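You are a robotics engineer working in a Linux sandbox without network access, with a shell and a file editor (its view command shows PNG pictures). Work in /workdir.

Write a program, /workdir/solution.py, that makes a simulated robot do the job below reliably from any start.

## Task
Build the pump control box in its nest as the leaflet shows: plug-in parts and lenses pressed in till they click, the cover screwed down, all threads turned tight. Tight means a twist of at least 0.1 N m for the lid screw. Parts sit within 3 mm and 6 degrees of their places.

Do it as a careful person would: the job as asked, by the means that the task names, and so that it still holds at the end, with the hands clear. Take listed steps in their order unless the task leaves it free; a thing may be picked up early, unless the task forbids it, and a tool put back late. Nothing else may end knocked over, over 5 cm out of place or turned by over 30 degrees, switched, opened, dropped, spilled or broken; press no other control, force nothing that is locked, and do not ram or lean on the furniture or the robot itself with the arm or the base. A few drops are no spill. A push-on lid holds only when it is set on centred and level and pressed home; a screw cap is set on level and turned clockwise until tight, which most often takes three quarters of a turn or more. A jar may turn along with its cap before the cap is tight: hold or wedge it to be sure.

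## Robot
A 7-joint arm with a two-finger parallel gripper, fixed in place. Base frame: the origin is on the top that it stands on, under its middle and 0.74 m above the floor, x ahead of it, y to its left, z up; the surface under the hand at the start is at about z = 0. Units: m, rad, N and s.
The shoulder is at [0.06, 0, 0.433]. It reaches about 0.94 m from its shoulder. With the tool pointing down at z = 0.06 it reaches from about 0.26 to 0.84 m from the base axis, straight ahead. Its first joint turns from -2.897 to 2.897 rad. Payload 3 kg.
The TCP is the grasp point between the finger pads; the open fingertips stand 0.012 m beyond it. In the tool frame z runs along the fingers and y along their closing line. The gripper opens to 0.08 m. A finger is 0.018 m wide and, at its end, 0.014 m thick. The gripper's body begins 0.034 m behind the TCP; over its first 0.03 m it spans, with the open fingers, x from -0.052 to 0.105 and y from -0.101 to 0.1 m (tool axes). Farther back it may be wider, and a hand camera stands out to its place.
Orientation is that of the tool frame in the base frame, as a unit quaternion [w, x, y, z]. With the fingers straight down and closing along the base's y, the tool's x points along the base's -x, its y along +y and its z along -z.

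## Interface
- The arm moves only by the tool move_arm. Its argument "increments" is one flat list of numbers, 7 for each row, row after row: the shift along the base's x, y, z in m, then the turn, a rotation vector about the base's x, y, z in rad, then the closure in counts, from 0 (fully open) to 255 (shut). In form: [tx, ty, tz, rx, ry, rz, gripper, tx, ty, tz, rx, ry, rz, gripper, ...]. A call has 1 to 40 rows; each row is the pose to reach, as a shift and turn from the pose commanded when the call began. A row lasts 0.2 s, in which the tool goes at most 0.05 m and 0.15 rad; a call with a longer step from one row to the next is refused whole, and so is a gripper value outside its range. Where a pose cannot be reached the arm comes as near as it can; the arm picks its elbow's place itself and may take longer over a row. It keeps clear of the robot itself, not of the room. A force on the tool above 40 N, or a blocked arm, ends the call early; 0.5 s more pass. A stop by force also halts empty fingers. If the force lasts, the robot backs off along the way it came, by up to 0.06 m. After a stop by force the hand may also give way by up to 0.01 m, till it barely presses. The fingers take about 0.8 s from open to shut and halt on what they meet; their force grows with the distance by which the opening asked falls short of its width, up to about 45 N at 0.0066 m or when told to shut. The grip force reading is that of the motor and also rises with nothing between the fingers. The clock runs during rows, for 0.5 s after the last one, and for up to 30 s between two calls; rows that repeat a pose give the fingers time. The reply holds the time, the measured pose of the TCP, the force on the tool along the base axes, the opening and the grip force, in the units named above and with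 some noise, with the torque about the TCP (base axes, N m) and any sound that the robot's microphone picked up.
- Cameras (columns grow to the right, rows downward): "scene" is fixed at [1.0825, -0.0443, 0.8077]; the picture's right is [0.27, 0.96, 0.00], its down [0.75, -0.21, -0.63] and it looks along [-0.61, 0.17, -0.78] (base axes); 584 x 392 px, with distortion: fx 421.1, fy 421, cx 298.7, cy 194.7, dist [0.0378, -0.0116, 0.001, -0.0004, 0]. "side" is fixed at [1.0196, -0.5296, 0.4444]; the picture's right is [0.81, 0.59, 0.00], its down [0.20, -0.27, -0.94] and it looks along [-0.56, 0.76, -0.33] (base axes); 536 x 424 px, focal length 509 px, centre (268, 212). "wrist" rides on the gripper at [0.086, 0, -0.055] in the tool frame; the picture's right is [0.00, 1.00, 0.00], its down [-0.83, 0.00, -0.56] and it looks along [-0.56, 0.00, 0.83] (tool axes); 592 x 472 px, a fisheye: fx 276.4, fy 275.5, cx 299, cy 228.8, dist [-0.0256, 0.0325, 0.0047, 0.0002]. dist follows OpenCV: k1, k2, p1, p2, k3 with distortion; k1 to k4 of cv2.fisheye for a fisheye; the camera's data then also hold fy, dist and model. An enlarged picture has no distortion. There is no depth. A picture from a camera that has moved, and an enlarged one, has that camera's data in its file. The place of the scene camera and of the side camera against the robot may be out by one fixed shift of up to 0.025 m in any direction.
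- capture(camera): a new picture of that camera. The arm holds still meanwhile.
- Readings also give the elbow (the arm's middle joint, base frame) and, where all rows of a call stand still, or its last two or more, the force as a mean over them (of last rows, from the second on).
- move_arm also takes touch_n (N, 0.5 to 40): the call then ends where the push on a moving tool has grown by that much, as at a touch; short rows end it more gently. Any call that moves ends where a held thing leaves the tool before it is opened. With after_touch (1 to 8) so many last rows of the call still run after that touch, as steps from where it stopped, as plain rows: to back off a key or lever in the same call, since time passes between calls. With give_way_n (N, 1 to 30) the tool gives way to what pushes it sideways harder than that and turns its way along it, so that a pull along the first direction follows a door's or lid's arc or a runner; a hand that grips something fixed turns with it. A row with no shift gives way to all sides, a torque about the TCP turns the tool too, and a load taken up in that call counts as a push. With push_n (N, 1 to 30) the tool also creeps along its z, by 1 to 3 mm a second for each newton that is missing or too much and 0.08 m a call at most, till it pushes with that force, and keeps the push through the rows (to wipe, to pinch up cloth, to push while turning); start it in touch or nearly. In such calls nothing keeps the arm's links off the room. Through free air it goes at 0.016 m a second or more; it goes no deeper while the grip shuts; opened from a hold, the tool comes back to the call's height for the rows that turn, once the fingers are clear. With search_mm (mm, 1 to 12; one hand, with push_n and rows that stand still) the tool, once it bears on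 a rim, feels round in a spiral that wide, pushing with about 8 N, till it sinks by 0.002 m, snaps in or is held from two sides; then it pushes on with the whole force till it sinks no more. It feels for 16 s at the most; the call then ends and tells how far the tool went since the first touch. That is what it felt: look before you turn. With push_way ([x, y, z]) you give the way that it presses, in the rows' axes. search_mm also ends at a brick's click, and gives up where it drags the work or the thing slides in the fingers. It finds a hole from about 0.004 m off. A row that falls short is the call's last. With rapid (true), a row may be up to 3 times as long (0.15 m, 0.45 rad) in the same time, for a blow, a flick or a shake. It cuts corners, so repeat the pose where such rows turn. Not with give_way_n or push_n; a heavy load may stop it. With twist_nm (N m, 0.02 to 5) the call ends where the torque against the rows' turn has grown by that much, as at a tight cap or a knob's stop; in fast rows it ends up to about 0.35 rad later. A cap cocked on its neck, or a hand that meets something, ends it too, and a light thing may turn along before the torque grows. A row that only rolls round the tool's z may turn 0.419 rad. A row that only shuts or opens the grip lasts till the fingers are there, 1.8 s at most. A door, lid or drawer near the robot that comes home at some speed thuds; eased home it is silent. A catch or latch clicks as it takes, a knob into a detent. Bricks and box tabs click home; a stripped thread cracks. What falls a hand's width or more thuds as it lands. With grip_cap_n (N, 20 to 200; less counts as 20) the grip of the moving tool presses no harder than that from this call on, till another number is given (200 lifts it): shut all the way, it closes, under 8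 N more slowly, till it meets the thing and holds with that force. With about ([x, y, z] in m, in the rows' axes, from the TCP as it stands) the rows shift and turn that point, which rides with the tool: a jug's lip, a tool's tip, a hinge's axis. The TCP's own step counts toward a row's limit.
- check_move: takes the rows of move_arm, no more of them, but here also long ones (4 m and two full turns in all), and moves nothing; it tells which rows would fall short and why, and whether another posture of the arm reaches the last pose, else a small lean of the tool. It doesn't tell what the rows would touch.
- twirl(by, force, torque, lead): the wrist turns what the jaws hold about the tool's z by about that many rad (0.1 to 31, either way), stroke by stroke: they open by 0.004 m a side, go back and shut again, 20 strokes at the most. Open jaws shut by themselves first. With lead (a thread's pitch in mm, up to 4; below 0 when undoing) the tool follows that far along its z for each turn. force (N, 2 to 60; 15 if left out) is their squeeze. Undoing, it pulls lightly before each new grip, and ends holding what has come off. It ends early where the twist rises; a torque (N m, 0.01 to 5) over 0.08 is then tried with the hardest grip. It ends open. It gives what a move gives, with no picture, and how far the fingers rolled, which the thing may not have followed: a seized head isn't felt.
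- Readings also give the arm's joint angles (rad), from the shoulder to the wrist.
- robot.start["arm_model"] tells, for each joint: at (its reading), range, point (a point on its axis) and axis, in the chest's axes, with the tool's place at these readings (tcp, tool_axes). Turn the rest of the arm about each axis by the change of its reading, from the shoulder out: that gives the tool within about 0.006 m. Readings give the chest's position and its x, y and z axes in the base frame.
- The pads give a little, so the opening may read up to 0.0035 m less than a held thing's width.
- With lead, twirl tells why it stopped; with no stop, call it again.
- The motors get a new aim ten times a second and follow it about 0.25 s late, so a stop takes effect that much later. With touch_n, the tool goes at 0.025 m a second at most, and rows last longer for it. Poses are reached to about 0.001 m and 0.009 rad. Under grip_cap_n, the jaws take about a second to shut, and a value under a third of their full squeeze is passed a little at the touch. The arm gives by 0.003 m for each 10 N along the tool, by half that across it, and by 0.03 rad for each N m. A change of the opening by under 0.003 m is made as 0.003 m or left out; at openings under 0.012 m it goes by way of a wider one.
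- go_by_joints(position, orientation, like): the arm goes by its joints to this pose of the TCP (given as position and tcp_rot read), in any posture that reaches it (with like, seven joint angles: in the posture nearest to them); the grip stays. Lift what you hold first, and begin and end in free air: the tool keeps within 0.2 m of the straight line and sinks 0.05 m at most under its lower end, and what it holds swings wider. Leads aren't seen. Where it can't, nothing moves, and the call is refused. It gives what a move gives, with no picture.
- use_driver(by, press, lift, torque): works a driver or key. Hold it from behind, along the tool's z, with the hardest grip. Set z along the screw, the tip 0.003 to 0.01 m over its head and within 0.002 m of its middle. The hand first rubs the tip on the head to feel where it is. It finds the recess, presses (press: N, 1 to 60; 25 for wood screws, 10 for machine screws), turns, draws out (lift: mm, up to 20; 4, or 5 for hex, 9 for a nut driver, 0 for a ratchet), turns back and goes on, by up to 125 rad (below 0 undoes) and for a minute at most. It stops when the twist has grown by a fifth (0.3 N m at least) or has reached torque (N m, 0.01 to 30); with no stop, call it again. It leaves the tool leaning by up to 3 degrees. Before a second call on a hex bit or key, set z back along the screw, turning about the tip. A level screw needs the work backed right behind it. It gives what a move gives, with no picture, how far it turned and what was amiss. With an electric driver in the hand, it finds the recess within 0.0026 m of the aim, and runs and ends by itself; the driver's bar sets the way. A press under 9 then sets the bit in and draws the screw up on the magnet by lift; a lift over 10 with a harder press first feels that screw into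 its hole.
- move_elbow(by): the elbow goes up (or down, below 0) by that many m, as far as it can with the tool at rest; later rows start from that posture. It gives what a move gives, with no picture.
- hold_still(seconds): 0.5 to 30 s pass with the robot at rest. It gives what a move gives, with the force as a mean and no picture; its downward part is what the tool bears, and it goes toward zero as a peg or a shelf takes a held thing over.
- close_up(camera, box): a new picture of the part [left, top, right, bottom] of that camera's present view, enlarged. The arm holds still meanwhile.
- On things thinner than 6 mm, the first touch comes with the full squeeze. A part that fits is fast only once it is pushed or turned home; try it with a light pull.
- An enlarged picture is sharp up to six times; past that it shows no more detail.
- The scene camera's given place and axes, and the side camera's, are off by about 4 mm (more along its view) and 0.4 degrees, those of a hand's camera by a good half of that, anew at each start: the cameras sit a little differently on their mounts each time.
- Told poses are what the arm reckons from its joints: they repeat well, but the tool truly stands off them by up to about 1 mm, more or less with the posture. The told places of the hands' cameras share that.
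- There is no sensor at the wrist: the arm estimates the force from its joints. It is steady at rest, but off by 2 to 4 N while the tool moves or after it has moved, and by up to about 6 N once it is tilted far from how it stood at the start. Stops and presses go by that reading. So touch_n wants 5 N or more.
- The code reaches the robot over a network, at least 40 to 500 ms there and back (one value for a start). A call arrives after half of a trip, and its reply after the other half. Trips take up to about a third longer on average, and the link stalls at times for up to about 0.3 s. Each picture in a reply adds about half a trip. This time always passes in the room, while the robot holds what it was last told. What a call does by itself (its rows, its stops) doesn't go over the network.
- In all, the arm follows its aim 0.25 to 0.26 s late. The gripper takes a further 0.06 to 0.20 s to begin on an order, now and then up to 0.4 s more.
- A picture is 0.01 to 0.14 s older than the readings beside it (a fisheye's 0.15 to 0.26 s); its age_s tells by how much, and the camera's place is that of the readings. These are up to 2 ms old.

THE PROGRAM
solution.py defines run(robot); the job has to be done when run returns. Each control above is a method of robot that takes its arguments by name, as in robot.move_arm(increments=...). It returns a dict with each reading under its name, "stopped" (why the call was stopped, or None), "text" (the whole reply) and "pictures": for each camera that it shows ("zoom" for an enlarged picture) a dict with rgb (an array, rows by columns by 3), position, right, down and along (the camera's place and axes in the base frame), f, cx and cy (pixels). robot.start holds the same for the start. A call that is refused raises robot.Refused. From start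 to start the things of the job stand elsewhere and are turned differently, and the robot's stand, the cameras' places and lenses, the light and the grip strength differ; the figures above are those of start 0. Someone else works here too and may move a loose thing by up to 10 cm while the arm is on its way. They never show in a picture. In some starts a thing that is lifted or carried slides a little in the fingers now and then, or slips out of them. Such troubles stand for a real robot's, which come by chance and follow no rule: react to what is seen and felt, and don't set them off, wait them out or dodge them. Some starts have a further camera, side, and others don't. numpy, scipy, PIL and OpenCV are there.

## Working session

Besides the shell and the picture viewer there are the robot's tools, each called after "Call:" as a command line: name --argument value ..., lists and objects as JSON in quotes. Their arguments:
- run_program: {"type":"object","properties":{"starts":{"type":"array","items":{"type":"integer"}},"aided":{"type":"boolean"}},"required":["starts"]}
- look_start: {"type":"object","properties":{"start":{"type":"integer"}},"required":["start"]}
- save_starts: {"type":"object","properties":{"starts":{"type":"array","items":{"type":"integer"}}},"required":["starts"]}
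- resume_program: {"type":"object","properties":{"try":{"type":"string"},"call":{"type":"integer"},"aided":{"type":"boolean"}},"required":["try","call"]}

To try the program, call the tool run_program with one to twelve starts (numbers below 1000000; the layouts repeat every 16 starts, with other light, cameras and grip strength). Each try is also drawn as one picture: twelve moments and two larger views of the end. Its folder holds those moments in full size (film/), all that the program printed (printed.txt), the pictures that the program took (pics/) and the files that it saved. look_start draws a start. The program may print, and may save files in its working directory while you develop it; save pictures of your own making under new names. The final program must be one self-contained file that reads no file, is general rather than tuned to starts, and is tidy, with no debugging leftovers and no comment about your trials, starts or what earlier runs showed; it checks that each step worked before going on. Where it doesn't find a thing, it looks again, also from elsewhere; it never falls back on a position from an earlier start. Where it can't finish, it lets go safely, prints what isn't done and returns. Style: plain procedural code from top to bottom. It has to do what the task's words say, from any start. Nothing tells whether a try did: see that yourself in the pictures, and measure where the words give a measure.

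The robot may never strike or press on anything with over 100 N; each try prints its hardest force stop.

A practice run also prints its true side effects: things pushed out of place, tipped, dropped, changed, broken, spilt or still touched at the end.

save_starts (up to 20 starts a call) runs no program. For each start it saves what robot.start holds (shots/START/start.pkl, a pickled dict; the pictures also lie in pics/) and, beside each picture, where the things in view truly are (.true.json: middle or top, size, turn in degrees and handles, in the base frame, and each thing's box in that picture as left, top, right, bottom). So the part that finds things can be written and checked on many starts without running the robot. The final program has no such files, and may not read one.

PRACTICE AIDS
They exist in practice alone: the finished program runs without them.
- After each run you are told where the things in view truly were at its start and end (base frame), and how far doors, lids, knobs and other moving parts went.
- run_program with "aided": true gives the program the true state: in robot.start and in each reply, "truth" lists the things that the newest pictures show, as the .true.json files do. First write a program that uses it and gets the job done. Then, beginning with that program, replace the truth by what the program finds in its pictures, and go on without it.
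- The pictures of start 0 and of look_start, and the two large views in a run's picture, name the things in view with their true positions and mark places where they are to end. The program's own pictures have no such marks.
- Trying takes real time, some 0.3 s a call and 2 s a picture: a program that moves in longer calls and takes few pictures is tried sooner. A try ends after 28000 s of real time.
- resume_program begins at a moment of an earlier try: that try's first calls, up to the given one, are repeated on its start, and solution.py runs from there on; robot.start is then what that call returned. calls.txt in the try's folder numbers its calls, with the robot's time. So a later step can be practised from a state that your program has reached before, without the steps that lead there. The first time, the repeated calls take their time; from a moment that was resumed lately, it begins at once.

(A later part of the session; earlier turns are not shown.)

```bash
cd /workdir; wc -l src/*; cat src/h_job.py
```

```text
  106 src/a_core.py
  183 src/b_shapes.py
  160 src/c_arm.py
   53 src/d_cam.py
  238 src/e_fit.py
  295 src/f_world.py
  292 src/g_plan.py
  504 src/h_job.py
 1831 total


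# ---------------------------------------------------------------- looking round

# Places to look at, in the nest's frame, and the way to look at each, in degrees.
WIDE_LOOKS = [(0, 200, 90), (-230, 60, 150), (-470, 90, 180), (310, 30, 0), (130, -130, 0), (-230, -130, 180)]
NEAR_LOOKS = [(330, -100, 0), (270, 70, 0), (140, -130, 0), (-200, -140, 180), (-20, -180, 90), (-230, 60, 150),
              (0, 0, 90), (0, 160, 90), (-420, -100, 180), (-470, 120, 180), (470, -130, 0), (450, 150, 0)]
PATIENCE = 7200     # the time in s after which a lost thing is no longer looked for


def missing():
    return [thing for thing in cell.things if not thing.sure]


def ring_of_views(height, turns):
    """Pictures of the base from several sides."""
    middle, views = middle_of(cell.base), []
    for turn in turns:
        yaw = bearing(middle) + turn
        tool = hand(middle * [1, 1, 0] + (95 - 0.3 * height) * toward(yaw) + height * Z, yaw)
        if strain(tool) < 0 and hand_room(tool, cell.opening) > 15:
            travel(tool)
            views.append(enlarge(middle, 135))
    return views


def calibrate(views):
    """Fits the base, either way round, and the camera's place on the hand to the pictures."""
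    others = [(STAND, np.eye(4))]
    result = max((fit(views, cell.base.form, cell.base.pose @ at(0, 0, 0, turn), (5, 5, 0.3, 0, 0, 3), (9, 6, 4, 3, 2, 1, 1, 0.6, 0.6),
                      others, eye_slack=(2, 2, 2, 0.1, 0.1, 0.1)) for turn in (0, np.pi)), key=lambda result: result.support)
    cell.base.sure = result.support > 0.6
    if cell.base.sure:
        cell.base.pose, cell.eye = result.pose, result.eye


def find_nest():
    """Sweeps over the bench till something like the base shows, and makes sure from above. Gives those pictures."""
    form, others = cell.base.form, [(STAND, np.eye(4))]
    move(shifted(cell.aim, (380 - cell.aim[2, 3]) * Z))
    for distance, angle in itertools.product((420, 560), np.radians([25, -10, 55, -50, 85])):
        travel(hand(cell.shoulder * [1, 1, 0] + distance * toward(angle) + 380 * Z, angle))
        view = capture()
        found = [match(view, form, place, 50, form.rests, others) for place in patches(view, cell.base)]
        for result in sorted(found, key=lambda result: -result.support)[:2]:
            cell.base.pose = result.pose
            views = ring_of_views(305, (0.8, -1.5, 3.0))
            if views:
                cell.base.pose = match(views[0], form, result.pose[:3, 3], 30, form.rests, others).pose
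                calibrate(views)
            if cell.base.sure:
                return views
            cell.base.pose = None
    raise Impasse("the base is not to be seen")


def look_round(looks, is_sought, radius=None):
    """Goes from look to look, and again from other sides, till nothing that is sought is missing."""
    for turn, (x, y, facing) in itertools.product((0, 100, -100), looks):
        if not any(map(is_sought, missing())):
            return
        place = apply(cell.base.pose, (x + 0.3 * turn, y, 0))
        if look_at(place, 310, heading(cell.base.pose[:3, 0]) + np.radians(facing + turn)):
            scan(enlarge(place, radius) if radius else capture())
    lost = [thing.kind for thing in missing() if is_sought(thing)]
    if lost:
        raise Impasse("nowhere to be seen: " + ", ".join(lost))


def survey():
    views = find_nest()
    look_round(WIDE_LOOKS, lambda thing: not is_small(thing))
    look_round(NEAR_LOOKS, is_small, radius=150)
    calibrate(views + ring_of_views(130, (3.0, 1.5, 0, -1.5)))
    if not cell.base.sure:
        raise Impasse("the base is not where it was seen")


def examine(thing, place):
    """Looks at a place from several sides. Unless the thing stands there upright, it counts as fallen."""
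    facing, views = heading(-cell.tool[:3, 0]), []
    for height, radius, turn in ((170, 110, 0), (170, 110, 1.6), (230, 150, 3.2), (170, 110, -1.6)):
        if (thing.fallen or not thing.sure) and look_at(place, height + 70 * (not is_small(thing)), facing + turn):
            views.append(enlarge(place, radius + 90 * (not is_small(thing))))
            scan(views[-1])
    thing.fallen |= not thing.sure
    if thing.fallen and views:
        make_out(views, thing, place)


def find(thing):
    """Looks for a thing round where it was last, and then farther and farther over the bench."""
    last = middle_of(thing) * [1, 1, 0]
    places = apply(cell.base.pose, list(itertools.product(range(-540, 541, 180), (-180, 0, 180), (0,))))
    for place in [last, *sorted(places, key=lambda place: norm(place - last))]:
        if cell.time < PATIENCE:
            examine(thing, place)
        if thing.sure:
            return
    raise Impasse(f"the {thing.kind} is nowhere to be seen")


# ---------------------------------------------------------------- taking and putting

def view_for(thing, place):
    return enlarge(place, 85) if is_small(thing) else capture()


def drag_free(thing):
    """Bears on a thing that is hemmed in with the shut fingertips, and draws it to where there is more room."""
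    points = apply(thing.pose, thing.form.skin)
    top, options = points[points[:, 2] > points[:, 2].max() - 1].mean(0), []
    for way in np.arange(12) * np.pi / 6:
        shift = (20 if is_small(thing) else 45) * toward(way)
        gain = sum(load_room(thing, shifted(thing.pose, shift + lift * Z)) for lift in (3, 12, 40))
        gain -= 2 * max(norm((top + shift - cell.shoulder)[:2]) - 680, 0)
        for yaw, (pitch, aside) in itertools.product(np.arange(12) * np.pi / 6, ((0, 0), (0, 7), (0, -7), (0.3, 0), (-0.3, 0), (0.7, 0))):
            tool = backed(hand(top + aside * toward(yaw) + 9 * abs(np.sin(pitch)) * Z, yaw, pitch), 12)
            poses = [shifted(tool, 40 * Z), tool, shifted(tool, shift)]
            room = min(hand_room(T, 0, thing) for T in poses) if max(map(strain, poses)) < 0 else 0
            if room > 1.5:
                cost = 30 * abs(pitch) + abs(aside) / 3 - min(room, 8) - gain + 3 * distrust(thing, tool)
                options.append((cost, len(options), poses, shift))
    if not options:
        raise Setback("there is no room to take it")
    _, _, (above, tool, _), shift = min(options)
    thing.spoilt.append(tool)
    travel(above, 0)
    move(shifted(tool, 6 * Z), step=3, touch_n=8)
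    press(8)
    send(glide(cell.aim, shifted(cell.aim, shift), 3), push_n=10, push_way=[0, 0, -1])
    rise_to(above[2, 3])
    thing.pose = shifted(thing.pose, shift)
    lose(thing)


def take(thing, host, seats):
    """Picks a thing up after a last look at it. Gives where it is to go."""
    looked_from = None
    for _ in range(8):
        if not thing.sure:
            find(thing)
        grip, way = choose_grip(thing, host, seats)
        if grip is None:
            drag_free(thing)
            continue
        above = backed(grip.tool, HOVER)
        thing.spoilt.append(grip.tool)
        if looked_from is not None and apart(looked_from, above) < 25:
            break
        if above[2, 0] < -0.2 and thing.doubt > 300 and look_at(middle_of(thing), 110, heading(-above[:3, 0])):
            scan(view_for(thing, middle_of(thing)))
        travel(above, grip.opening)
        thing.spoilt.pop()
        view, looked_from = view_for(thing, middle_of(thing)), above
        scan(view)
        thing.sure = thing.sure and (thing.loose or recheck(view, thing) is not False)
    else:
        raise Setback("no grip holds good")
    cell.opening = grip.opening
    move(above, step=10)
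    move(grip.tool, step=3, touch_n=8)
    if apart(cell.tool, grip.tool) > 3.5:
        raise Setback("the hand does not reach it")
    miss = apply(inv(grip.tool), cell.tool[:3, 3])
    set_fingers(0, grip_cap_n=thing.form.squeeze)
    if cell.gap < 1:
        thing.voids.append(middle_of(thing))
    if not -4 < cell.gap - grip.width < 2:
        raise Setback("the fingers have not found it")
    thing.spoilt.pop()
    thing.stood.append(laid_flat(thing, thing.pose))
    cell.held, cell.grip, cell.width, thing.loose = thing, shifted(grip.hold, -miss * [1, 0, 1]), grip.width, True
    move(above, step=12)
    return way


def is_holding():
    return cell.held is not None and cell.opening == 0 and cell.gap > cell.width - 4


def check_hold():
    if not is_holding():
        raise Setback("it has left the fingers")


def let_go():
    """Opens the fingers as far as there is room, and draws the hand back."""
    thing, cell.held = cell.held, None
    thing.pose, thing.doubt = cell.tool @ cell.grip, np.inf
    least = release_width(max(cell.width, cell.gap))
    set_fingers(next((least + more for more in (8, 4, 2)
                      if all(hand_room(backed(cell.tool, back), least + more, thing)
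                             > min(hand_room(cell.tool, least, thing) - 0.1, 2.5) for back in (0, 12, 30))), least))
    move(backed(cell.aim, 12), backed(cell.aim, HOVER), step=12)


def check_grip(view, thing):
    """Measures whether the thing has slid down in the fingers. The grooves of the pads centre what is round."""
    def measure(slide, slack):
        return fit([view], thing.form, shifted(view.tool @ cell.grip, -slide * Z), slack, (3, 2, 1, 1, 0.6, 0.6),
                   axes=rot(heading(view.tool[:3, 0]) * Z))

    kept = measure(0, (1, 0.3, 0, 0, 0, 0) if thing.form.repeat else (0.1, 0.1, 1, 0, 0, 0))
    slid = max((measure(slide, (1, 0.3, 2, 0, 0 if is_small(thing) else 1, 0)) for slide in (0, 3, 7)),
               key=lambda result: result.support)
    sunk = (view.tool @ cell.grip - slid.pose)[2, 3] > 1.5
    if slid.support > max(kept.support + 0.15, 0.55) and (sunk or not is_small(thing)):
        cell.grip = inv(view.tool) @ slid.pose
    elif kept.support > 0.5:
        cell.grip = (cell.grip + inv(view.tool) @ kept.pose) / 2


def line_up(thing, way):
    """Measures the thing in the fingers and its host below in one picture, and brings it just over its place."""
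    view = view_for(thing, apply(cell.tool, 45 * Z))
    check_hold()
    check_grip(view, thing)
    result = fit([view], way.host.form, way.host.pose, (0.7, 0.7, 0, 0, 0, 0.4), (2, 1, 0.6, 0.6), screens(view, way.host))
    if result.support > 0.35 and result.shown > 0.15:
        way.host.pose = result.pose
    settle(end_pose(way, cell.grip, thing.form.entry + 3))


def standing_proud(way):
    """How far the thing in the fingers is from the bottom of its place."""
    return cell.tool[2, 3] - end_pose(way, cell.grip)[2, 3]


def feel_in(thing, way):
    """Lowers a thing into its seat, feeling round for the opening if it lands on the rim. Gives whether it went in."""
    rim = way.short + 3 if thing.kind == "screw" else thing.form.entry - 0.8
    if way.short:
        send(glide(cell.aim, end_pose(way, cell.grip, way.short), 2), touch_n=6)
    else:
        press(6)
    if standing_proud(way) > rim and is_holding():
        press(9, rounds=1, search_mm=3)
    check_hold()
    if norm((cell.tool - end_pose(way, cell.grip))[:2, 3]) > 5:
        return False
    if not way.short:
        bear(thing.form.push, end_pose(way, cell.grip)[2, 3] - 3)
        bear(2)
    return clicked() or standing_proud(way) < (4.5 if thing.form.clicks else rim)


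def draw_out():
    """Lifts the thing in the fingers straight up. What sticks fast is left where it is."""
    stop = send(glide(cell.aim, shifted(cell.aim, 20 * Z), 2), touch_n=12)
    check_hold()
    if stop:
        bear(0)
        let_go()
        raise Setback("it sticks fast")


def set_aside(thing, way):
    """Sets the thing in the fingers down on the bench, for a better grip."""
    tool = end_pose(way, cell.grip)
    thing.stood.append(way.place)
    travel(shifted(tool, HOVER * Z))
    move(shifted(tool, 9 * Z), step=12)
    if send(glide(cell.aim, shifted(tool, -1.0 * Z), 1.5), touch_n=5):
        send([shifted(cell.aim, 0.7 * Z)])
    let_go()
    thing.pose = laid_flat(thing, thing.pose)
    lose(thing)


# ---------------------------------------------------------------- building in

def see_in_seat(thing, seat):
    """Looks, if need be from several sides, how a thing stands in its seat."""
    middle, facing = apply(seat, thing.form.middle), heading(-cell.tool[:3, 0])
    slack = (0.3, 0.3, 3, 0.2, 0.2, 0.2) if is_small(thing) else (1, 1, 2, 1, 1, 1)
    for turn in (0, 1.6, 3.2, -1.6):
        if turn == 0 or look_at(middle, middle[2] + 60 + thing.form.radius, facing + turn):
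            view = view_for(thing, middle)
            result = max((fit([view], thing.form, shifted(seat, lift * Z), slack, (2, 1.5, 1, 0.6, 0.6), screens(view, thing))
                          for lift in (0, 4, 8)), key=lambda result: result.support)
            if result.support > 0.57 and norm(apply(result.pose, thing.form.middle)[:2] - middle[:2]) < 3:
                thing.pose, thing.sure, thing.loose = result.pose, True, False
                return
    raise Setback("it is not in its seat")


def seen_proud(thing, seat):
    return (apply(thing.pose, thing.form.skin)[:, 2] - apply(seat, thing.form.skin)[:, 2]).max()


def press_with_fingertips(thing, seat, force):
    """Presses on top of a thing in its seat. Gives how far it then stands over that."""
    top = apply(seat, thing.form.solids[thing.form.handle][:3] * [1, 1, 0] + (thing.form.size[2] + 12) * Z)
    tools = [hand(top, heading(seat[:3, 0]) + turn * np.pi / 2) for turn in range(4)]
    tool = min((T for T in tools if strain(T) < 0), key=lambda T: apart(T, cell.tool) / 100 - min(hand_room(T, 0, thing), 8))
    travel(shifted(tool, 40 * Z), 0)
    settle(shifted(tool, (max(seen_proud(thing, seat), 0) + 8) * Z))
    press(6)
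    if force > 6 and cell.tool[2, 3] > top[2] - 1.8:
        bear(force, top[2] - 2)
    proud = cell.tool[2, 3] - top[2]
    bear(3)
    move(shifted(tool, 40 * Z), step=15)
    return proud


def press_home(thing, seat):
    """Presses a thing down till it is level with its seat and, if it is of that kind, has clicked.

    Gives the seat at the height that was felt.
    """
    proud = press_with_fingertips(thing, seat, thing.form.push)
    if proud > 1.8 or (proud > -1.8 and thing.form.clicks and not clicked()):
        proud = press_with_fingertips(thing, seat, thing.form.push)
    if proud < -6:
        thing.voids.append(middle_of(thing))
    if abs(proud) > 1.8:
        raise Setback("it is not home")
    return shifted(seat, proud * Z)


def wind(head, strokes):
    """Turns a screw clockwise with the hardest grip, stroke by stroke. The pads slip once it is tight."""
    tool = hand(head, bearing(head) + 3.0)
    travel(shifted(tool, 25 * Z), 19)
    settle(shifted(tool, 9 * Z))
    move(tool, step=2, touch_n=8)
    for _ in range(strokes):
        set_fingers(0, grip_cap_n=200)
        roll(4.6)
        set_fingers(19)
        move(shifted(cell.aim, 2 * Z))
        roll(-4.6)
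        move(tool)


def twist_is_felt():
    """Tries the screw between the fingers with a little more than the twist that counts as tight."""
    stop = str(note(cell.robot.twirl(by=3, force=40, torque=0.14, lead=0.1))["stopped"])
    cell.aim, cell.opening = cell.tool, cell.gap
    slipped = re.search(r"at about ([\d.]+) N m", stop)
    return "torque asked" in stop or bool(slipped and float(slipped[1]) > 0.11)


def screw_down(thing, seat):
    """Turns the screw that stands in its hole till it is down and tight, the fingertips just clear of the cover."""
    head = seat[:3, 3] + (thing.form.size[2] - 3.3 + 12) * Z

    def draw_off():
        set_fingers(19)
        rise_to(head[2] + 30)

    for strokes in (7, 3, 3, 3, 3):
        try:
            wind(head, strokes)
            tight = twist_is_felt()
            draw_off()
            if abs(press_with_fingertips(thing, seat, 6)) < 1.0 and tight:
                wind(head, 2)
                draw_off()
                return
        except Setback as trouble:
            print(f"screw: {trouble}")
            draw_off()
    raise Setback("it does not come tight")


def set_in(thing, way):
    """Puts the thing in the fingers into its seat. Gives how far over that it was felt."""
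    for _ in range(2):
        travel(end_pose(way, cell.grip, HOVER))
        line_up(thing, way)
        if feel_in(thing, way):
            felt = standing_proud(way)
            let_go()
            return felt
        draw_out()
    raise Setback("it does not go in")


def make_fast(thing, seat, felt):
    """Makes sure that a thing in its seat is home."""
    if not (clicked() and abs(felt) < 2.5):
        if np.isfinite(felt):
            see_in_seat(thing, seat)
        if thing.kind == "screw":
            seat = shifted(seat, -THREAD * Z)
            screw_down(thing, seat)
        elif thing.kind != "grommet" or felt > 1.5 or seen_proud(thing, seat) > 2.5:
            seat = press_home(thing, seat)
    thing.pose, thing.sure, thing.loose, thing.done = seat, True, False, True


def way_fallen_into(thing, host, seats, height):
    """The seat, if any, in which a thing stands upright and no higher than that."""
    for seat, turn in itertools.product(seats, (0, thing.form.repeat)):
        off = inv(host.pose @ seat @ at(0, 0, 0, turn)) @ thing.pose
        if norm(off[:2, 3]) < 2.5 and off[2, 3] < height and off[2, 2] > 0.98 and (off[0, 0] > 0.99 or not thing.form.repeat):
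            return SimpleNamespace(host=host, seat=seat, place=seat @ at(0, 0, 0, turn))
    return None


def recover():
    """After a setback: gets clear of the work and frees the hand."""
    thing = cell.held
    if thing and not is_holding():
        thing.pose, cell.held = cell.tool @ cell.grip, None
        lose(thing)
    if not cell.held:
        if cell.opening == 0:
            set_fingers(cell.gap + 5)
        send(glide(cell.aim, backed(cell.aim, 40 * (cell.tool[2, 3] < 150)), 10))
        return
    if load_room(thing, cell.tool @ cell.grip) < 1:
        draw_out()
    grip, now = SimpleNamespace(tool=cell.tool, hold=cell.grip, width=cell.width), posture(cell.tool @ cell.grip)
    ways = (best_way(thing, grip, stagings(thing, cell.grip, free_spots(thing), wanted), 1) for wanted in (now, 1, 0, 2))
    way = next(filter(None, ways), None)
    if not way:
        raise Setback("there is no place to set it down")
    set_aside(thing, way)


def build_in(kind, host, seats):
    """Builds one thing of a kind into one of the free seats, which is then struck off.

    After any setback the thing is looked at afresh. Found in its seat, it is pressed there; if that was in vain, it is taken out.
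    """
    thing = min((thing for thing in things(kind) if not thing.done),
                key=lambda thing: norm((thing.pose - host.pose @ seats[0])[:3, 3]))
    thing.seats = [host.pose @ seat for seat in seats if not thing.form.clicks]
    hindered, pressed, bumps = False, False, 0
    for _ in range(20):
        try:
            if hindered:
                recover()
            hindered, way, felt, cell.heard = False, None, np.inf, ""
            if not thing.sure:
                find(thing)
                way = way_fallen_into(thing, host, seats, 1.5 if pressed else thing.form.entry)
            pressed = bool(way)
            if not way:
                way = take(thing, host, seats)
                if not way.host:
                    set_aside(thing, way)
                    continue
                felt = set_in(thing, way)
            make_fast(thing, host.pose @ way.place, felt)
            seats[:] = [seat for seat in seats if seat is not way.seat]
            return
        except Setback as trouble:
            print(f"{kind}: {trouble}")
            hindered, bumps = True, bumps + isinstance(trouble, Bump)
            if thing is not cell.held:
                lose(thing)
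            if bumps > 3:
                break
    raise Impasse(f"the {kind} cannot be built in")


def leaflet_steps():
    """In the leaflet's order: the kind of thing, what it goes into, and its seats there."""
    base, board, cover = (things(kind)[0] for kind in ("base", "board", "cover"))
    return [("grommet", base, [at(x, -74.5, 14) for x in (-46, 0, 46)]),
            ("board", base, [at(0, 8, 20)]),
            *((kind, board, [at(x, y, 2) for _, x, y in sockets])
              for kind, sockets in itertools.groupby(SOCKETS, lambda socket: socket[0])),
            ("cover", base, [at(0, 0, 32)]),
            ("screw", cover, [at(x, 0, 26) for x in (-86, 86)]),
            ("green lens", cover, [at(-26, -48, 36)]),
            ("red lens", cover, [at(26, -48, 36)])]


def begin(robot):
    picture = robot.start["pictures"]["wrist"]
    cell.robot, cell.heard, cell.held, cell.opening, cell.eye = robot, "", None, 80, np.eye(4)
    note(robot.start)
    cell.aim, cell.mount = cell.tool, inv(cell.tool) @ told_pose(picture)
    cell.shoulder = 1000 * np.array(robot.start["chest position"]) + 60 * X
    cell.lens = view_of(picture)
    pixels = picture["rgb"].reshape(-1, 3).astype(float)
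    plain = pixels[(pixels.min(1) > 0.65 * pixels.max(1)) & (pixels.max(1) > 50) & (pixels.max(1) < 245)]
    cell.grey = np.median(plain / plain[:, 1:2], 0)
    cell.things = [new_thing(number, kind) for number, kind in enumerate(KINDS)]
    cell.base = things("base")[0]


def run(robot):
    begin(robot)
    steps = leaflet_steps()
    try:
        survey()
        for kind, host, seats in steps:
            while seats:
                build_in(kind, host, seats)
        print("The box is built.")
    except (Impasse, Setback, robot.Refused) as trouble:
        print(f"Stopped: {trouble}. Not built in: {', '.join(kind for kind, _, seats in steps for _ in seats)}.")
        with contextlib.suppress(Setback, robot.Refused):
            recover()
    with contextlib.suppress(Setback):
        rise_to(200)
```

```bash
cd /workdir; cat src/g_plan.py; cat dev/lg.sh; cat dev/mk.sh
```

```text
# ---------------------------------------------------------------- room and reach

def balls_along(profile, half_width):
    """Balls (x, y, z, radius) on a profile of (x, height over the TCP), drawn out along the tool's y."""
    corners = np.array(profile, float)
    line = np.unique(np.vstack([np.linspace(a, b, 2 + int(norm(b - a) / 12)) for a, b in zip(corners, corners[1:])]), axis=0)
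    return [(x, y, -height, 2.5) for x, height in line for y in np.linspace(-half_width, half_width, int(half_width / 4.5))]


BODY = np.array([*balls_along([(-30, 100), (-30, 60), (-21, 44), (-13, 35), (13, 35), (21, 44), (30, 60), (30, 100)], 102),
                 *balls_along([(-53, 85), (-53, 44), (-28, 44)], 18),
                 *balls_along([(30, 75), (80, 47), (107, 63.5), (116, 87)], 20), (0, 0, -150, 62), (0, 0, -215, 62)])
FINGER = np.array([(x, share * np.interp(height, (6.3, 22.7), (14, 25.5)), -height, 0) for x in np.linspace(-9, 9, 5)
                   for height in (-12, -7, -1, 6, 10, 14, 18, 23, 29) for share in (0, 0.5, 1)])
HOVER = 55
PITCHES = np.radians([0, 10, -10, 20, -20, 28, -28, 34, -34, 45, 56])


def room_round(points, radii, skipped):
    """The least distance, up to 30 mm, between balls and what stands about."""
    least = 30.0
    for solids, T in obstacles(*skipped):
        local = apply(inv(T), points)
        low, high = (solids[:, :3] - solids[:, 3:6]).min(0), (solids[:, :3] + solids[:, 3:6]).max(0)
        near = np.maximum(low - local, local - high).max(1) < radii + least
        if near.any():
            least = min(least, (depth_in(solids, local[near]) - radii[near]).min())
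    return least


def hand_room(tool, opening, *skipped):
    finger = FINGER + [0, opening / 2, 0, 0]
    balls = np.r_[BODY, finger, finger * [1, -1, 1, 1]]
    points = apply(tool, balls[:, :3])
    over_bench = (points[:, 2] - balls[:, 3]).min()
    return min(room_round(points, balls[:, 3], skipped), 3 * over_bench)


def load_room(thing, pose):
    return room_round(apply(pose, thing.form.skin), np.zeros(len(thing.form.skin)), [thing])


def strain(tool):
    """Below zero where the arm takes a tool pose with ease, its elbow up."""
    turn = wrist_roll(tool)[0]
    flange = backed(tool, 207)[:3, 3] - cell.shoulder
    out = toward(heading(flange))
    outward, aside = np.arcsin(tool[:3, 2] @ out), np.arcsin(tool[:3, 2] @ np.cross(Z, out))
    far, high = norm(flange[:2]) - 88 * np.cos(outward), flange[2] - 88 * np.sin(outward)
    span = np.hypot(far, high)
    forearm = np.arctan2(far, -high) - np.arccos(min((392.8 ** 2 + span ** 2 - 326.7 ** 2) / (2 * 392.8 * span), 1))
    bend = forearm - outward - 0.212
    return max((span - 706) / 200, (226 - span) / 100, -1.85 - turn, turn - 3.4, -0.48 - bend,
               abs(aside) - 0.3 - 1.2 * max(bend, 0))


def route_to(goal):
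    """The corners of the lowest way to a tool pose that is clear, for the hand and for what it holds."""
    def room(tool):
        load = load_room(cell.held, tool @ cell.grip) if cell.held else 30
        return min(hand_room(tool, max(cell.gap, cell.opening)), load)

    def lifted(tool, height):
        return shifted(tool, max(height - tool[2, 3], 0) * Z)

    def is_clear(tool, need):
        """Near a cramped end of the way less room will do."""
        return room(tool) > min(need, *(spare - 1.5 + 0.2 * apart(tool, end) for end, spare in ends))

    start = cell.aim
    ends = [(start, room(start)), (goal, max(room(goal), 1))]
    ease = max(0.05, strain(start), strain(goal)) + 0.01
    half = glide(start, goal, 10)
    half = half[len(half) // 2]
    detours = [[], *([shifted(half, out * toward(bearing(half[:3, 3])))] for out in (60, -60, 150))]
    exits = [start, shifted(start, 40 * toward(bearing(start[:3, 3])))]
    for need in (15, 5, min(room(start), 1) - 1.5):
        for height, first, detour in itertools.product(range(60, 401, 20), exits, detours):
            corners = [first, *(lifted(T, height) for T in (first, *detour, goal)), goal]
            corners = [B for A, B in zip([start] + corners, corners) if apart(A, B) > 0.01]
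            poses = [T for A, B in zip([start] + corners, corners) for T in glide(A, B, 18)]
            if all(strain(T) < ease for T in poses) and all(is_clear(T, need) for T in poses[2::4] + poses):
                return corners
    raise Setback("there is no clear way for the hand")


def travel(goal, opening=None):
    if opening is not None:
        cell.opening = opening
    for stuck in (False, True):
        if stuck or abs(cell.joints[2]) > 1.5 or abs(cell.joints[4]) > 2:
            untangle()
        with contextlib.suppress(Jam):
            move(*route_to(goal), goal, step=30 if cell.held else 45)
            raise_elbow()
            if apart(cell.tool, goal) > 4:
                move(goal, goal)
        if apart(cell.tool, goal) < 4:
            return
    raise Setback("the arm does not reach its pose")


def look_at(place, height, facing):
    """Brings the camera to see a place from above, looking about toward facing. Gives whether it could."""
    ring = place + 60 * np.array([toward(angle) for angle in range(6)])
    options = []
    for turn, slant in itertools.product(np.arange(-1.6, 3.3, 0.4), (0.36, 0.6, 0.15)):
        yaw = bearing(place) + turn
        tool = hand(place * [1, 1, 0] + (86 - slant * (height + 55 - place[2])) * toward(yaw) + height * Z, yaw)
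        if strain(tool) < 0 and hand_room(tool, cell.opening) > 15:
            eye = (tool @ cell.mount)[:3, 3]
            hidden = np.any([blocked(solids, apply(inv(T), ring), apply(inv(T), eye)).any(1)
                             for solids, T in obstacles() if solids[:, 2].max() > 90], 0)
            cost = abs(wrap(yaw - facing)) + 3 * abs(slant - 0.36) + 3 * hidden.mean() + 5 * max(strain(tool) + 0.15, 0)
            options.append((cost, len(options), tool))
    if options:
        with contextlib.suppress(Setback):
            travel(min(options)[2])
            return True
    return False


# ---------------------------------------------------------------- choosing a grip

def pad_middle(height, pitch):
    """How far toward the hand from its tip a pitched pad has its middle, at a height over that tip."""
    slope = abs(np.sin(pitch)) + 1e-6
    return np.sign(pitch) * (height * slope + (np.clip(-height / slope, -9, 9) + 9) / 2) / np.cos(pitch)


def shank_up(thing):
    return thing.kind == "screw" and posture(thing.pose) == 2


def closing_lines(thing):
    """The directions in which the fingers can shut on a thing: each with the width, and the points that the pads may touch.

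    A screw is only taken crosswise: by its head, or by its shank when it stands on its head.
    """
    form, up = thing.form, thing.pose[2, :3]
    is_screw = thing.kind == "screw"
    solid = form.solids[1 if shank_up(thing) else form.handle]
    widths = form.size if is_small(thing) and not is_screw else 2 * solid[3:6]
    lines = [(side * axis, widths[k], form.middle * axis + (solid[:3] + solid[3:6] * FINE_LATTICE) * (1 - axis))
             for k, axis in enumerate(np.eye(3)) for side in (-1, 1)]
    if not form.repeat:
        spine = solid[:3] + solid[5] * FINE_LATTICE * Z
        lines[:6 if is_screw else 4] = [(toward(heading(up) + turn), widths[0], spine) for turn in np.arange(24) * np.pi / 12]
    return [line for line in lines if abs(up @ line[0]) < 0.72 and line[1] < 60]


def distrust(thing, tool):
    """The cost of a tool pose for being like those that were tried in vain."""
    return sum(2 / (1 + apart(tool, other) / 10) for other in thing.spoilt)


def grips_for(thing, askew):
    """The ways to take a thing, the best first. Askew, the pads turn it square to themselves as they shut."""
    errors = itertools.product((0, 0.25, -0.25, 0.5, -0.5, 0.7, -0.7), (0, 0.18, -0.18, 0.35, -0.35))
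    shifts = ([(aside, *error) for error in errors for aside in ((0, -8, 8) if any(error) else (-6, 6, -9, 9, -12, 12))] if askew
              else [(aside, 0, 0) for aside in (0, -4, 4, -8, 8)])
    roll_now, rough, grips = wrist_roll(cell.tool)[0], askew or (is_small(thing) and is_perched(thing)), []
    for line, width, face in closing_lines(thing):
        line = thing.pose[:3, :3] @ line
        slope = turned(middle_of(thing), rot(swing(line * [1, 1, 0], line)))
        pose, yaw = inv(slope) @ thing.pose, heading(line) - np.pi / 2
        face, upright = apply(pose, face), posture(pose) == 0
        top, length = face[:, 2].max(), np.ptp(face @ toward(yaw))
        floor = face[:, 2].min() if shank_up(thing) else lowest(thing, pose)
        depths = thing.form.overlaps if upright else np.unique(np.minimum((20, 14, 9, 5), top - floor))[::-1]
        for pitch, depth in itertools.product(PITCHES, depths):
            corner = 9 * abs(np.sin(pitch))
            tips = max(top - depth, floor + 1.5 + corner)
            held = face[face[:, 2] > tips - corner * (not upright) + 0.3]
            if len(held) == 0:
                continue
            touch = held.mean(0)
            for aside, skew, tilt in shifts:
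                if (abs(aside) > 0.31 * length + 4.5 * (not upright) + 6 * (askew and not skew) or width * abs(np.tan(skew)) > length
                        or (tilt and top - tips < 5 + width / 2 * abs(tilt))):
                    continue
                place = touch + (aside - pad_middle(touch[2] - tips, pitch)) * toward(yaw)
                square = backed(hand([*place[:2], tips], yaw, pitch), 12)
                cost = (3 * abs(pitch) + 3 * abs(skew) + 6 * abs(tilt) + 4 * abs(line[2]) + (depths[0] - depth) / 8
                        + abs(aside) / 5 + width / 8)
                tool = slope @ turned(touch, rot(skew * Z) @ rot(tilt * square[:3, 0])) @ square
                if strain(tool) < 0:
                    cost += 8 * max(strain(tool) + 0.08, 0) + 0.15 * abs(wrist_roll(tool)[0] - roll_now) + distrust(thing, tool)
                    grips.append(SimpleNamespace(cost=cost, tool=tool, width=width, depth=depth, hold=inv(square) @ pose,
                                                 span=width + length * abs(skew) + depth * abs(tilt), rough=rough, room={}))
    return sorted(grips, key=lambda grip: grip.cost)


def seatings(thing, grip, host, seats):
    """The ways to put a thing into one of its seats. A screw may be let go a little short of it."""
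    if grip.rough or -grip.hold[2, 2] < np.cos(thing.form.lean):
        return []
    shorts = (0, 4, 8) if thing.kind == "screw" else (0,)
    return [SimpleNamespace(cost=short + 10 * rank, host=host, seat=seat, place=seat @ at(0, 0, 0, turn), short=short)
            for rank, seat in enumerate(seats) for short in shorts
            for turn in np.arange(0, 6.2, thing.form.repeat or np.pi / 12)]


def times_used(thing, spot, reach):
    return sum(norm(spot[:2] - pose[:2, 3]) < reach for pose in thing.stood)


def free_spots(thing):
    """Free places on the bench in front of the nest: first those that are near, new to the thing, and roomy for a leaning hand."""
    def cost(spot):
        cramped = hand_room(hand(spot + 27 * Z, bearing(spot), -0.6), 45, thing) < 10
        return norm(spot - thing.pose[:3, 3]) + 300 * (cramped + times_used(thing, spot, 45))

    spots = apply(cell.base.pose, [(x, y, 0) for x in range(-250, 351, 40) for y in (-150, -195, -240)])
    return sorted((spot for spot in spots if 350 < norm((spot - cell.shoulder)[:2]) < 580
                   and room_round(spot[None] + 10 * Z, np.array([thing.form.radius]), [thing]) > 20), key=cost)


def stagings(thing, hold, spots, wanted):
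    """The ways to set a thing down in the wanted posture, at best handy for the next grip.

    It may be let go on an edge, a spare angle short of that posture, and then tips into it.
    """
    if not is_small(thing):
        places = [shifted(thing.stood[0], far * toward(angle)) for far in (10, 35, 60) for angle in range(6)]
        return [SimpleNamespace(cost=times_used(thing, place[:3, 3], 15), host=None, place=place, short=0) for place in places
                if all(load_room(thing, shifted(place, lift * Z)) > 5 for lift in (3, 30, HOVER, 90))]
    axis, options = hold[:3, 2 if abs(hold[1, 2]) < 0.7 else 0], []
    most_spare = 0.9 if thing.kind == "screw" else 0.6 if wanted else 0.2
    for quarter, spare in itertools.product(range(4), (0, 0.1, 0.2, 0.4, 0.6, 0.9)):
        level = wrap(quarter * np.pi / 2 - np.arctan2(axis[0], axis[2]))
        rest, pitch = hand(np.zeros(3), 0, level) @ hold, level - spare * np.sign(level)
        foot = abs(rest[0, :3]) @ (thing.form.size - 3) / (abs(rest[2, :3]) @ thing.form.size)
        if abs(pitch) > 1.1 or posture(rest) != wanted or spare > min(0.55 * foot, most_spare):
            continue
        for turn in np.arange(-2, 5) * np.pi / 4:
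            pose = hand(np.zeros(3), turn, pitch) @ hold
            pose = shifted(pose, -apply(pose, thing.form.middle) * [1, 1, 0] - lowest(thing, pose) * Z)
            handy = (True, toward(-turn) @ rest[:3, 2] > 0.9, abs(np.sin(turn)) < 0.1)[wanted]
            options += [SimpleNamespace(cost=rank + 30 * spare + 30 * (not handy), host=None, short=0,
                                        place=at(*spot, bearing(spot)) @ pose) for rank, spot in enumerate(spots[:6])]
    return options


def release_width(width):
    return max(width + 3.3, 12.5)


def end_pose(way, hold, lift=0.0):
    """The tool pose that holds a thing lift mm over its place."""
    place = way.place if way.host is None else way.host.pose @ way.place
    return shifted(place, lift * Z) @ inv(hold)


def best_way(thing, grip, ways, need):
    """Of the ways to put a thing, the cheapest that is within reach and leaves the fingers room to open."""
    ends = [(way, end_pose(way, grip.hold, way.short)) for way in ways]
    turn = wrist_roll(grip.tool)[0]
    for way, tool in sorted(ends, key=lambda end: end[0].cost + abs(wrist_roll(end[1])[0] - turn)):
        if strain(tool) < 0 and all(hand_room(T, release_width(grip.width), thing) > need for T in
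                                    (tool, backed(tool, 12), backed(tool, 30), backed(tool, HOVER), shifted(tool, 25 * Z))):
            return way
    return None


def has_room(thing, grip, need):
    """Whether the open fingers can come down round a thing, and lift it, with need mm to spare."""
    if need not in grip.room:
        grip.room[need] = (
            all(hand_room(backed(grip.tool, back), grip.span + 2 * need + 4, thing) > need for back in (0, 12, 30, HOVER))
            and all(load_room(thing, backed(grip.tool, back) @ grip.hold) > 1 for back in (20, 38, HOVER))
            and strain(backed(grip.tool, HOVER)) < 0)
    return grip.room[need]


def choose_grip(thing, host, seats):
    """A grip with room for the fingers, and where it takes the thing: to a seat if it can, else to a handier place."""
    spots, now = free_spots(thing), posture(thing.pose)
    postures = [1] if thing.kind == "screw" else [wanted for wanted in (now - 1, now, now + 1) if 0 <= wanted <= 2 and is_small(thing)]
    for askew in (False, True) if is_small(thing) else (False,):
        grips = grips_for(thing, askew)
        for wanted, need in itertools.product((None, *postures), (4, 2, 0.6)):
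            useful = (grip for grip in grips if wanted is not None or seatings(thing, grip, host, seats))
            for grip in itertools.islice((grip for grip in useful if has_room(thing, grip, max(need, 1.5))), 300):
                ways = seatings(thing, grip, host, seats) if wanted is None else stagings(thing, grip.hold, spots, wanted)
                way = best_way(thing, grip, ways, need)
                if way:
                    grip.opening = grip.span + 2 * max(need, 1.5) + 4
                    return grip, way
    return None, None
# lg.sh run_dir_glob from_call to_call [width]
awk -v a=$2 -v b=$3 '{c=substr($2,2)+0; if (c>=a && c<=b) print}' /workdir/runs/$1/log.txt | sed 's/(the readings are.*stop)//; s/; the commanded pose[^[]* \(snap\|thud\|click\)/ \1/; s/; the commanded pose[^[]*/ /; s/askew False //; s/final True short 0//; s/the force on the tool changed by as much as was asked/TOUCH/; s/the force on the tool passed its limit/LIMIT/; s/stopped in row/row/; s/^ *[0-9]* //; s/press_with_fingertips/tips/; s/choose_grip/grip/; s/  */ /g' | cut -c1-${4:-170}
cd /workdir; cat src/*.py > /tmp/sol.py
if [ "$1" != final ]; then cat dev/hooks.py >> /tmp/sol.py; [ -n "$1" ] && cat "$1" >> /tmp/sol.py; fi
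cp /tmp/sol.py solution.py; python3 -m py_compile solution.py && wc -l solution.py
```

```bash
cd /workdir; cat src/a_core.py src/c_arm.py
```

```text
"""Builds the pump control box in its nest, in the order of the leaflet.

Lengths are in mm, angles in rad, and a pose is a 4 x 4 matrix in the robot's base frame.
A thing's own frame lies in the middle of its underside, x along its long side.
"""
import contextlib
import itertools
import re
from types import SimpleNamespace

import cv2
import numpy as np
from numpy.linalg import inv, norm
from scipy.ndimage import uniform_filter
from scipy.spatial.transform import Rotation

cell = SimpleNamespace()    # all that is known about the robot and the bench


# ---------------------------------------------------------------- poses

X, Y, Z = np.eye(3)
DOWN = np.diag([-1.0, 1.0, -1.0])


def rot(vector):
    return cv2.Rodrigues(np.asarray(vector, float))[0]


def rotvec(R):
    return Rotation.from_matrix(R).as_rotvec()


def frame(place, R=np.eye(3)):
    T = np.eye(4)
    T[:3, :3], T[:3, 3] = R, place
    return T


def at(x, y, z=0.0, yaw=0.0):
    return frame((x, y, z), rot(yaw * Z))


def shifted(T, shift):
    return frame(T[:3, 3] + shift, T[:3, :3])


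def apply(T, points):
    return np.asarray(points, float) @ T[:3, :3].T + T[:3, 3]


def turned(place, R):
    """The displacement that turns things about a place."""
    return frame(place - R @ place, R)


def unit(v):
    return v / (norm(v, axis=-1, keepdims=True) + 1e-12)


def wrap(angle):
    return (angle + np.pi) % (2 * np.pi) - np.pi


def heading(v):
    return np.arctan2(v[1], v[0])


def toward(angle):
    return np.array([np.cos(angle), np.sin(angle), 0.0])


def angle_between(a, b):
    return np.arctan2(norm(np.cross(a, b)), a @ b)


def swing(a, b):
    """The shortest turn from direction a to direction b, as a rotation vector."""
    return unit(np.cross(a, b)) * angle_between(a, b)


def hand(place, yaw, pitch=0.0):
    """A tool pose whose camera looks toward yaw; a positive pitch raises the camera."""
    return frame(place, rot(yaw * Z) @ rot(pitch * Y) @ DOWN)


def bearing(place):
    return heading(place - cell.shoulder)


def wrist_roll(T):
    """The tool's turn against the arm's plane, in the range of the last joint, and its lean."""
    lean = swing(-Z, T[:3, 2])
    yaw = heading(-(rot(-lean) @ T[:3, 0]))
    return wrap(yaw - bearing(T[:3, 3]) - 0.78) + 0.78, lean


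def glide(A, B, step, turn_step=0.13):
    """Evenly spaced tool poses from A (left out) to B."""
    (roll_a, lean_a), (roll_b, lean_b) = wrist_roll(A), wrist_roll(B)
    a, b = A[:3, 3], B[:3, 3]
    turn = roll_b - roll_a + wrap(bearing(b) - bearing(a))
    n = int(np.ceil(max(norm(b - a) / step, np.hypot(turn, norm(lean_b - lean_a)) / turn_step, 1)))
    return [frame(a + t * (b - a), rot(lean_a + t * (lean_b - lean_a))
                  @ rot((bearing(a) + roll_a + t * turn) * Z) @ DOWN)
            for t in np.arange(1, n + 1) / n]


# ---------------------------------------------------------------- the arm

STIFFNESS = 3.2     # of the arm, downward, in N for each mm


class Setback(Exception):
    """A step has not worked out."""


class Jam(Setback):
    """The arm does not get on from its posture."""


class Bump(Setback):
    """The hand has met something hard."""


class Impasse(Exception):
    """The job cannot go on."""


def note(reply):
    """Keeps the readings of a reply."""
    if "position" in reply:
        w, x, y, z = reply["tcp_rot"]
        cell.tool = frame(1000 * np.array(reply["position"]), Rotation.from_quat([x, y, z, w]).as_matrix())
        cell.gap = 1000 * reply["finger_gap"]
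        cell.force = np.array(reply["contact_force"])
        cell.elbow, cell.joints, cell.time = 1000 * np.array(reply["elbow"]), reply["joint angles"], reply["t"]
    cell.heard += str(reply.get("heard", ""))
    return reply


def rows_for(poses):
    closure = float(np.clip(255 * (1 - cell.opening / 80), 0, 255))
    return [float(v) for T in poses for v in
            (*(T[:3, 3] - cell.aim[:3, 3]) / 1000, *rotvec(T[:3, :3] @ cell.aim[:3, :3].T), closure)]


def send(poses, **options):
    """Runs the tool through the poses, 0.2 s each; gives the reason of a stop, or None."""
    for first in range(0, len(poses), 22):
        part = poses[first:first + 22]
        moved = norm(part[-1][:3, 3] - cell.aim[:3, 3])
        reply = note(cell.robot.move_arm(increments=rows_for(part), **options))
        cell.aim = part[-1]
        miss = cell.tool[:3, 3] - cell.aim[:3, 3]
        twist = rotvec(cell.tool[:3, :3] @ cell.aim[:3, :3].T)
        if reply["stopped"] or "push_n" in options:
            cell.aim = cell.tool if norm(twist) > 0.015 else shifted(cell.aim, miss)
            if "passed its limit" in str(reply["stopped"]):
                raise Bump("the hand has met something hard")
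            return reply["stopped"]
        if moved > 1.5:
            share = 1.0 if norm(miss) > 2 or norm(twist) > 0.03 else 0.4
            turn = rot(share * twist) if moved > 20 else np.eye(3)
            cell.aim = frame(cell.aim[:3, 3] + share * miss, turn @ cell.aim[:3, :3])
    return None


def move(*goals, step=30.0, **options):
    """Moves in straight lines through the goals, step mm in each row, and rests a moment at each."""
    poses, last = [], cell.aim
    for goal in goals:
        poses += glide(last, goal, step) + [goal]
        last = goal
    stop = send(poses, **options)
    if stop:
        raise Jam(stop) if "blocked" in stop else Setback(stop)


def roll(angle):
    """Turns the upright tool clockwise about itself."""
    for _ in range(2):
        stop = send([frame(cell.aim[:3, 3], rot(-turn * Z) @ cell.aim[:3, :3]) for turn in np.linspace(0, angle / 2, 7)[1:]])
        if stop:
            raise Setback(stop)


def apart(A, B):
    """How far two tool poses differ, a radian counting as 50 mm."""
    return norm(A[:3, 3] - B[:3, 3]) + 50 * norm(rotvec(A[:3, :3] @ B[:3, :3].T))


def backed(tool, distance):
    return tool @ at(0, 0, -distance)


def settle(goal):
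    """Brings the tool exactly over a goal. Small moves up and down shake off the joints' friction."""
    move(goal, step=8)
    for attempt in range(6):
        if norm((cell.tool - goal)[:2, 3]) < 0.35:
            break
        move(shifted(goal, 2 * (1 - attempt % 2) * Z))


def press(force, rounds=7, **options):
    """Creeps down with that force till the tool sinks no more."""
    with contextlib.suppress(Bump):
        for _ in range(rounds):
            height = cell.tool[2, 3]
            stop = send([cell.aim] * 9, push_n=force, push_way=[0, 0, -1], **options)
            if stop or height - cell.tool[2, 3] < 1.5:
                break


def clicked():
    return "snap" in cell.heard


def bear(force, floor=0.0):
    """Raises or eases the push on what is under the tool to that force, but goes no lower than floor.

    It goes in small steps, so that nothing is struck when a part gives way, and it slants
    toward the robot, since the loaded arm yields outward. After a click a light push is enough.
    """
    way = -Z - 0.13 * toward(bearing(cell.tool[:3, 3]))
    with contextlib.suppress(Bump):
        for _ in range(12):
            step = min(((min(force, 15) if clicked() else force) - cell.force[2]) / STIFFNESS, 4)
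            if abs(step) < 0.6 or (step > 0 and cell.tool[2, 3] < floor):
                break
            goal = shifted(cell.aim, step * way)
            if send(glide(cell.aim, goal, 1.0 if step > 0 else 3.0) + [goal]):
                break
    cell.aim = shifted(cell.aim, cell.tool[:3, 3] - cell.aim[:3, 3])


def set_fingers(opening, **options):
    cell.opening = opening
    with contextlib.suppress(Bump):
        send([cell.aim], **options)


def raise_elbow():
    """Brings the elbow back over the arm when it has drifted to one side."""
    side = toward(bearing(cell.tool[:3, 3] - 207 * cell.tool[:3, 2]) + np.pi / 2)
    if abs((cell.elbow - cell.shoulder) @ side) > 60 and abs(cell.joints[4]) < np.pi / 2:
        note(cell.robot.move_elbow(by=0.2))


def rise_to(height):
    send(glide(cell.aim, shifted(cell.aim, max(height - cell.aim[2, 3], 0) * Z), 20))


def untangle():
    """Near the robot the arm may wind itself into a posture that reaches little. It is set right high over the bench."""
    way, turn = bearing(cell.tool[:3, 3]), np.clip(wrist_roll(cell.tool)[0], -1.5, 3)
    outward = max(340 - norm((cell.tool[:3, 3] - cell.shoulder)[:2]), 0) * toward(way)
    goal = hand(cell.shoulder * [1, 1, 0] + 490 * toward(way) + 340 * Z, way + turn)
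    for corner in (*(shifted(cell.aim, outward + max(height - cell.aim[2, 3], 0) * Z) for height in (150, 300)), goal):
        send(glide(cell.aim, corner, 25))
    with contextlib.suppress(cell.robot.Refused):
        note(cell.robot.go_by_joints(position=list(goal[:3, 3] / 1000),
                                     orientation=list(np.roll(Rotation.from_matrix(goal[:3, :3]).as_quat(), 1)),
                                     like=[way, -0.05, 0, 2.4, 0, 0.75, -turn]))
    cell.aim = cell.tool
```

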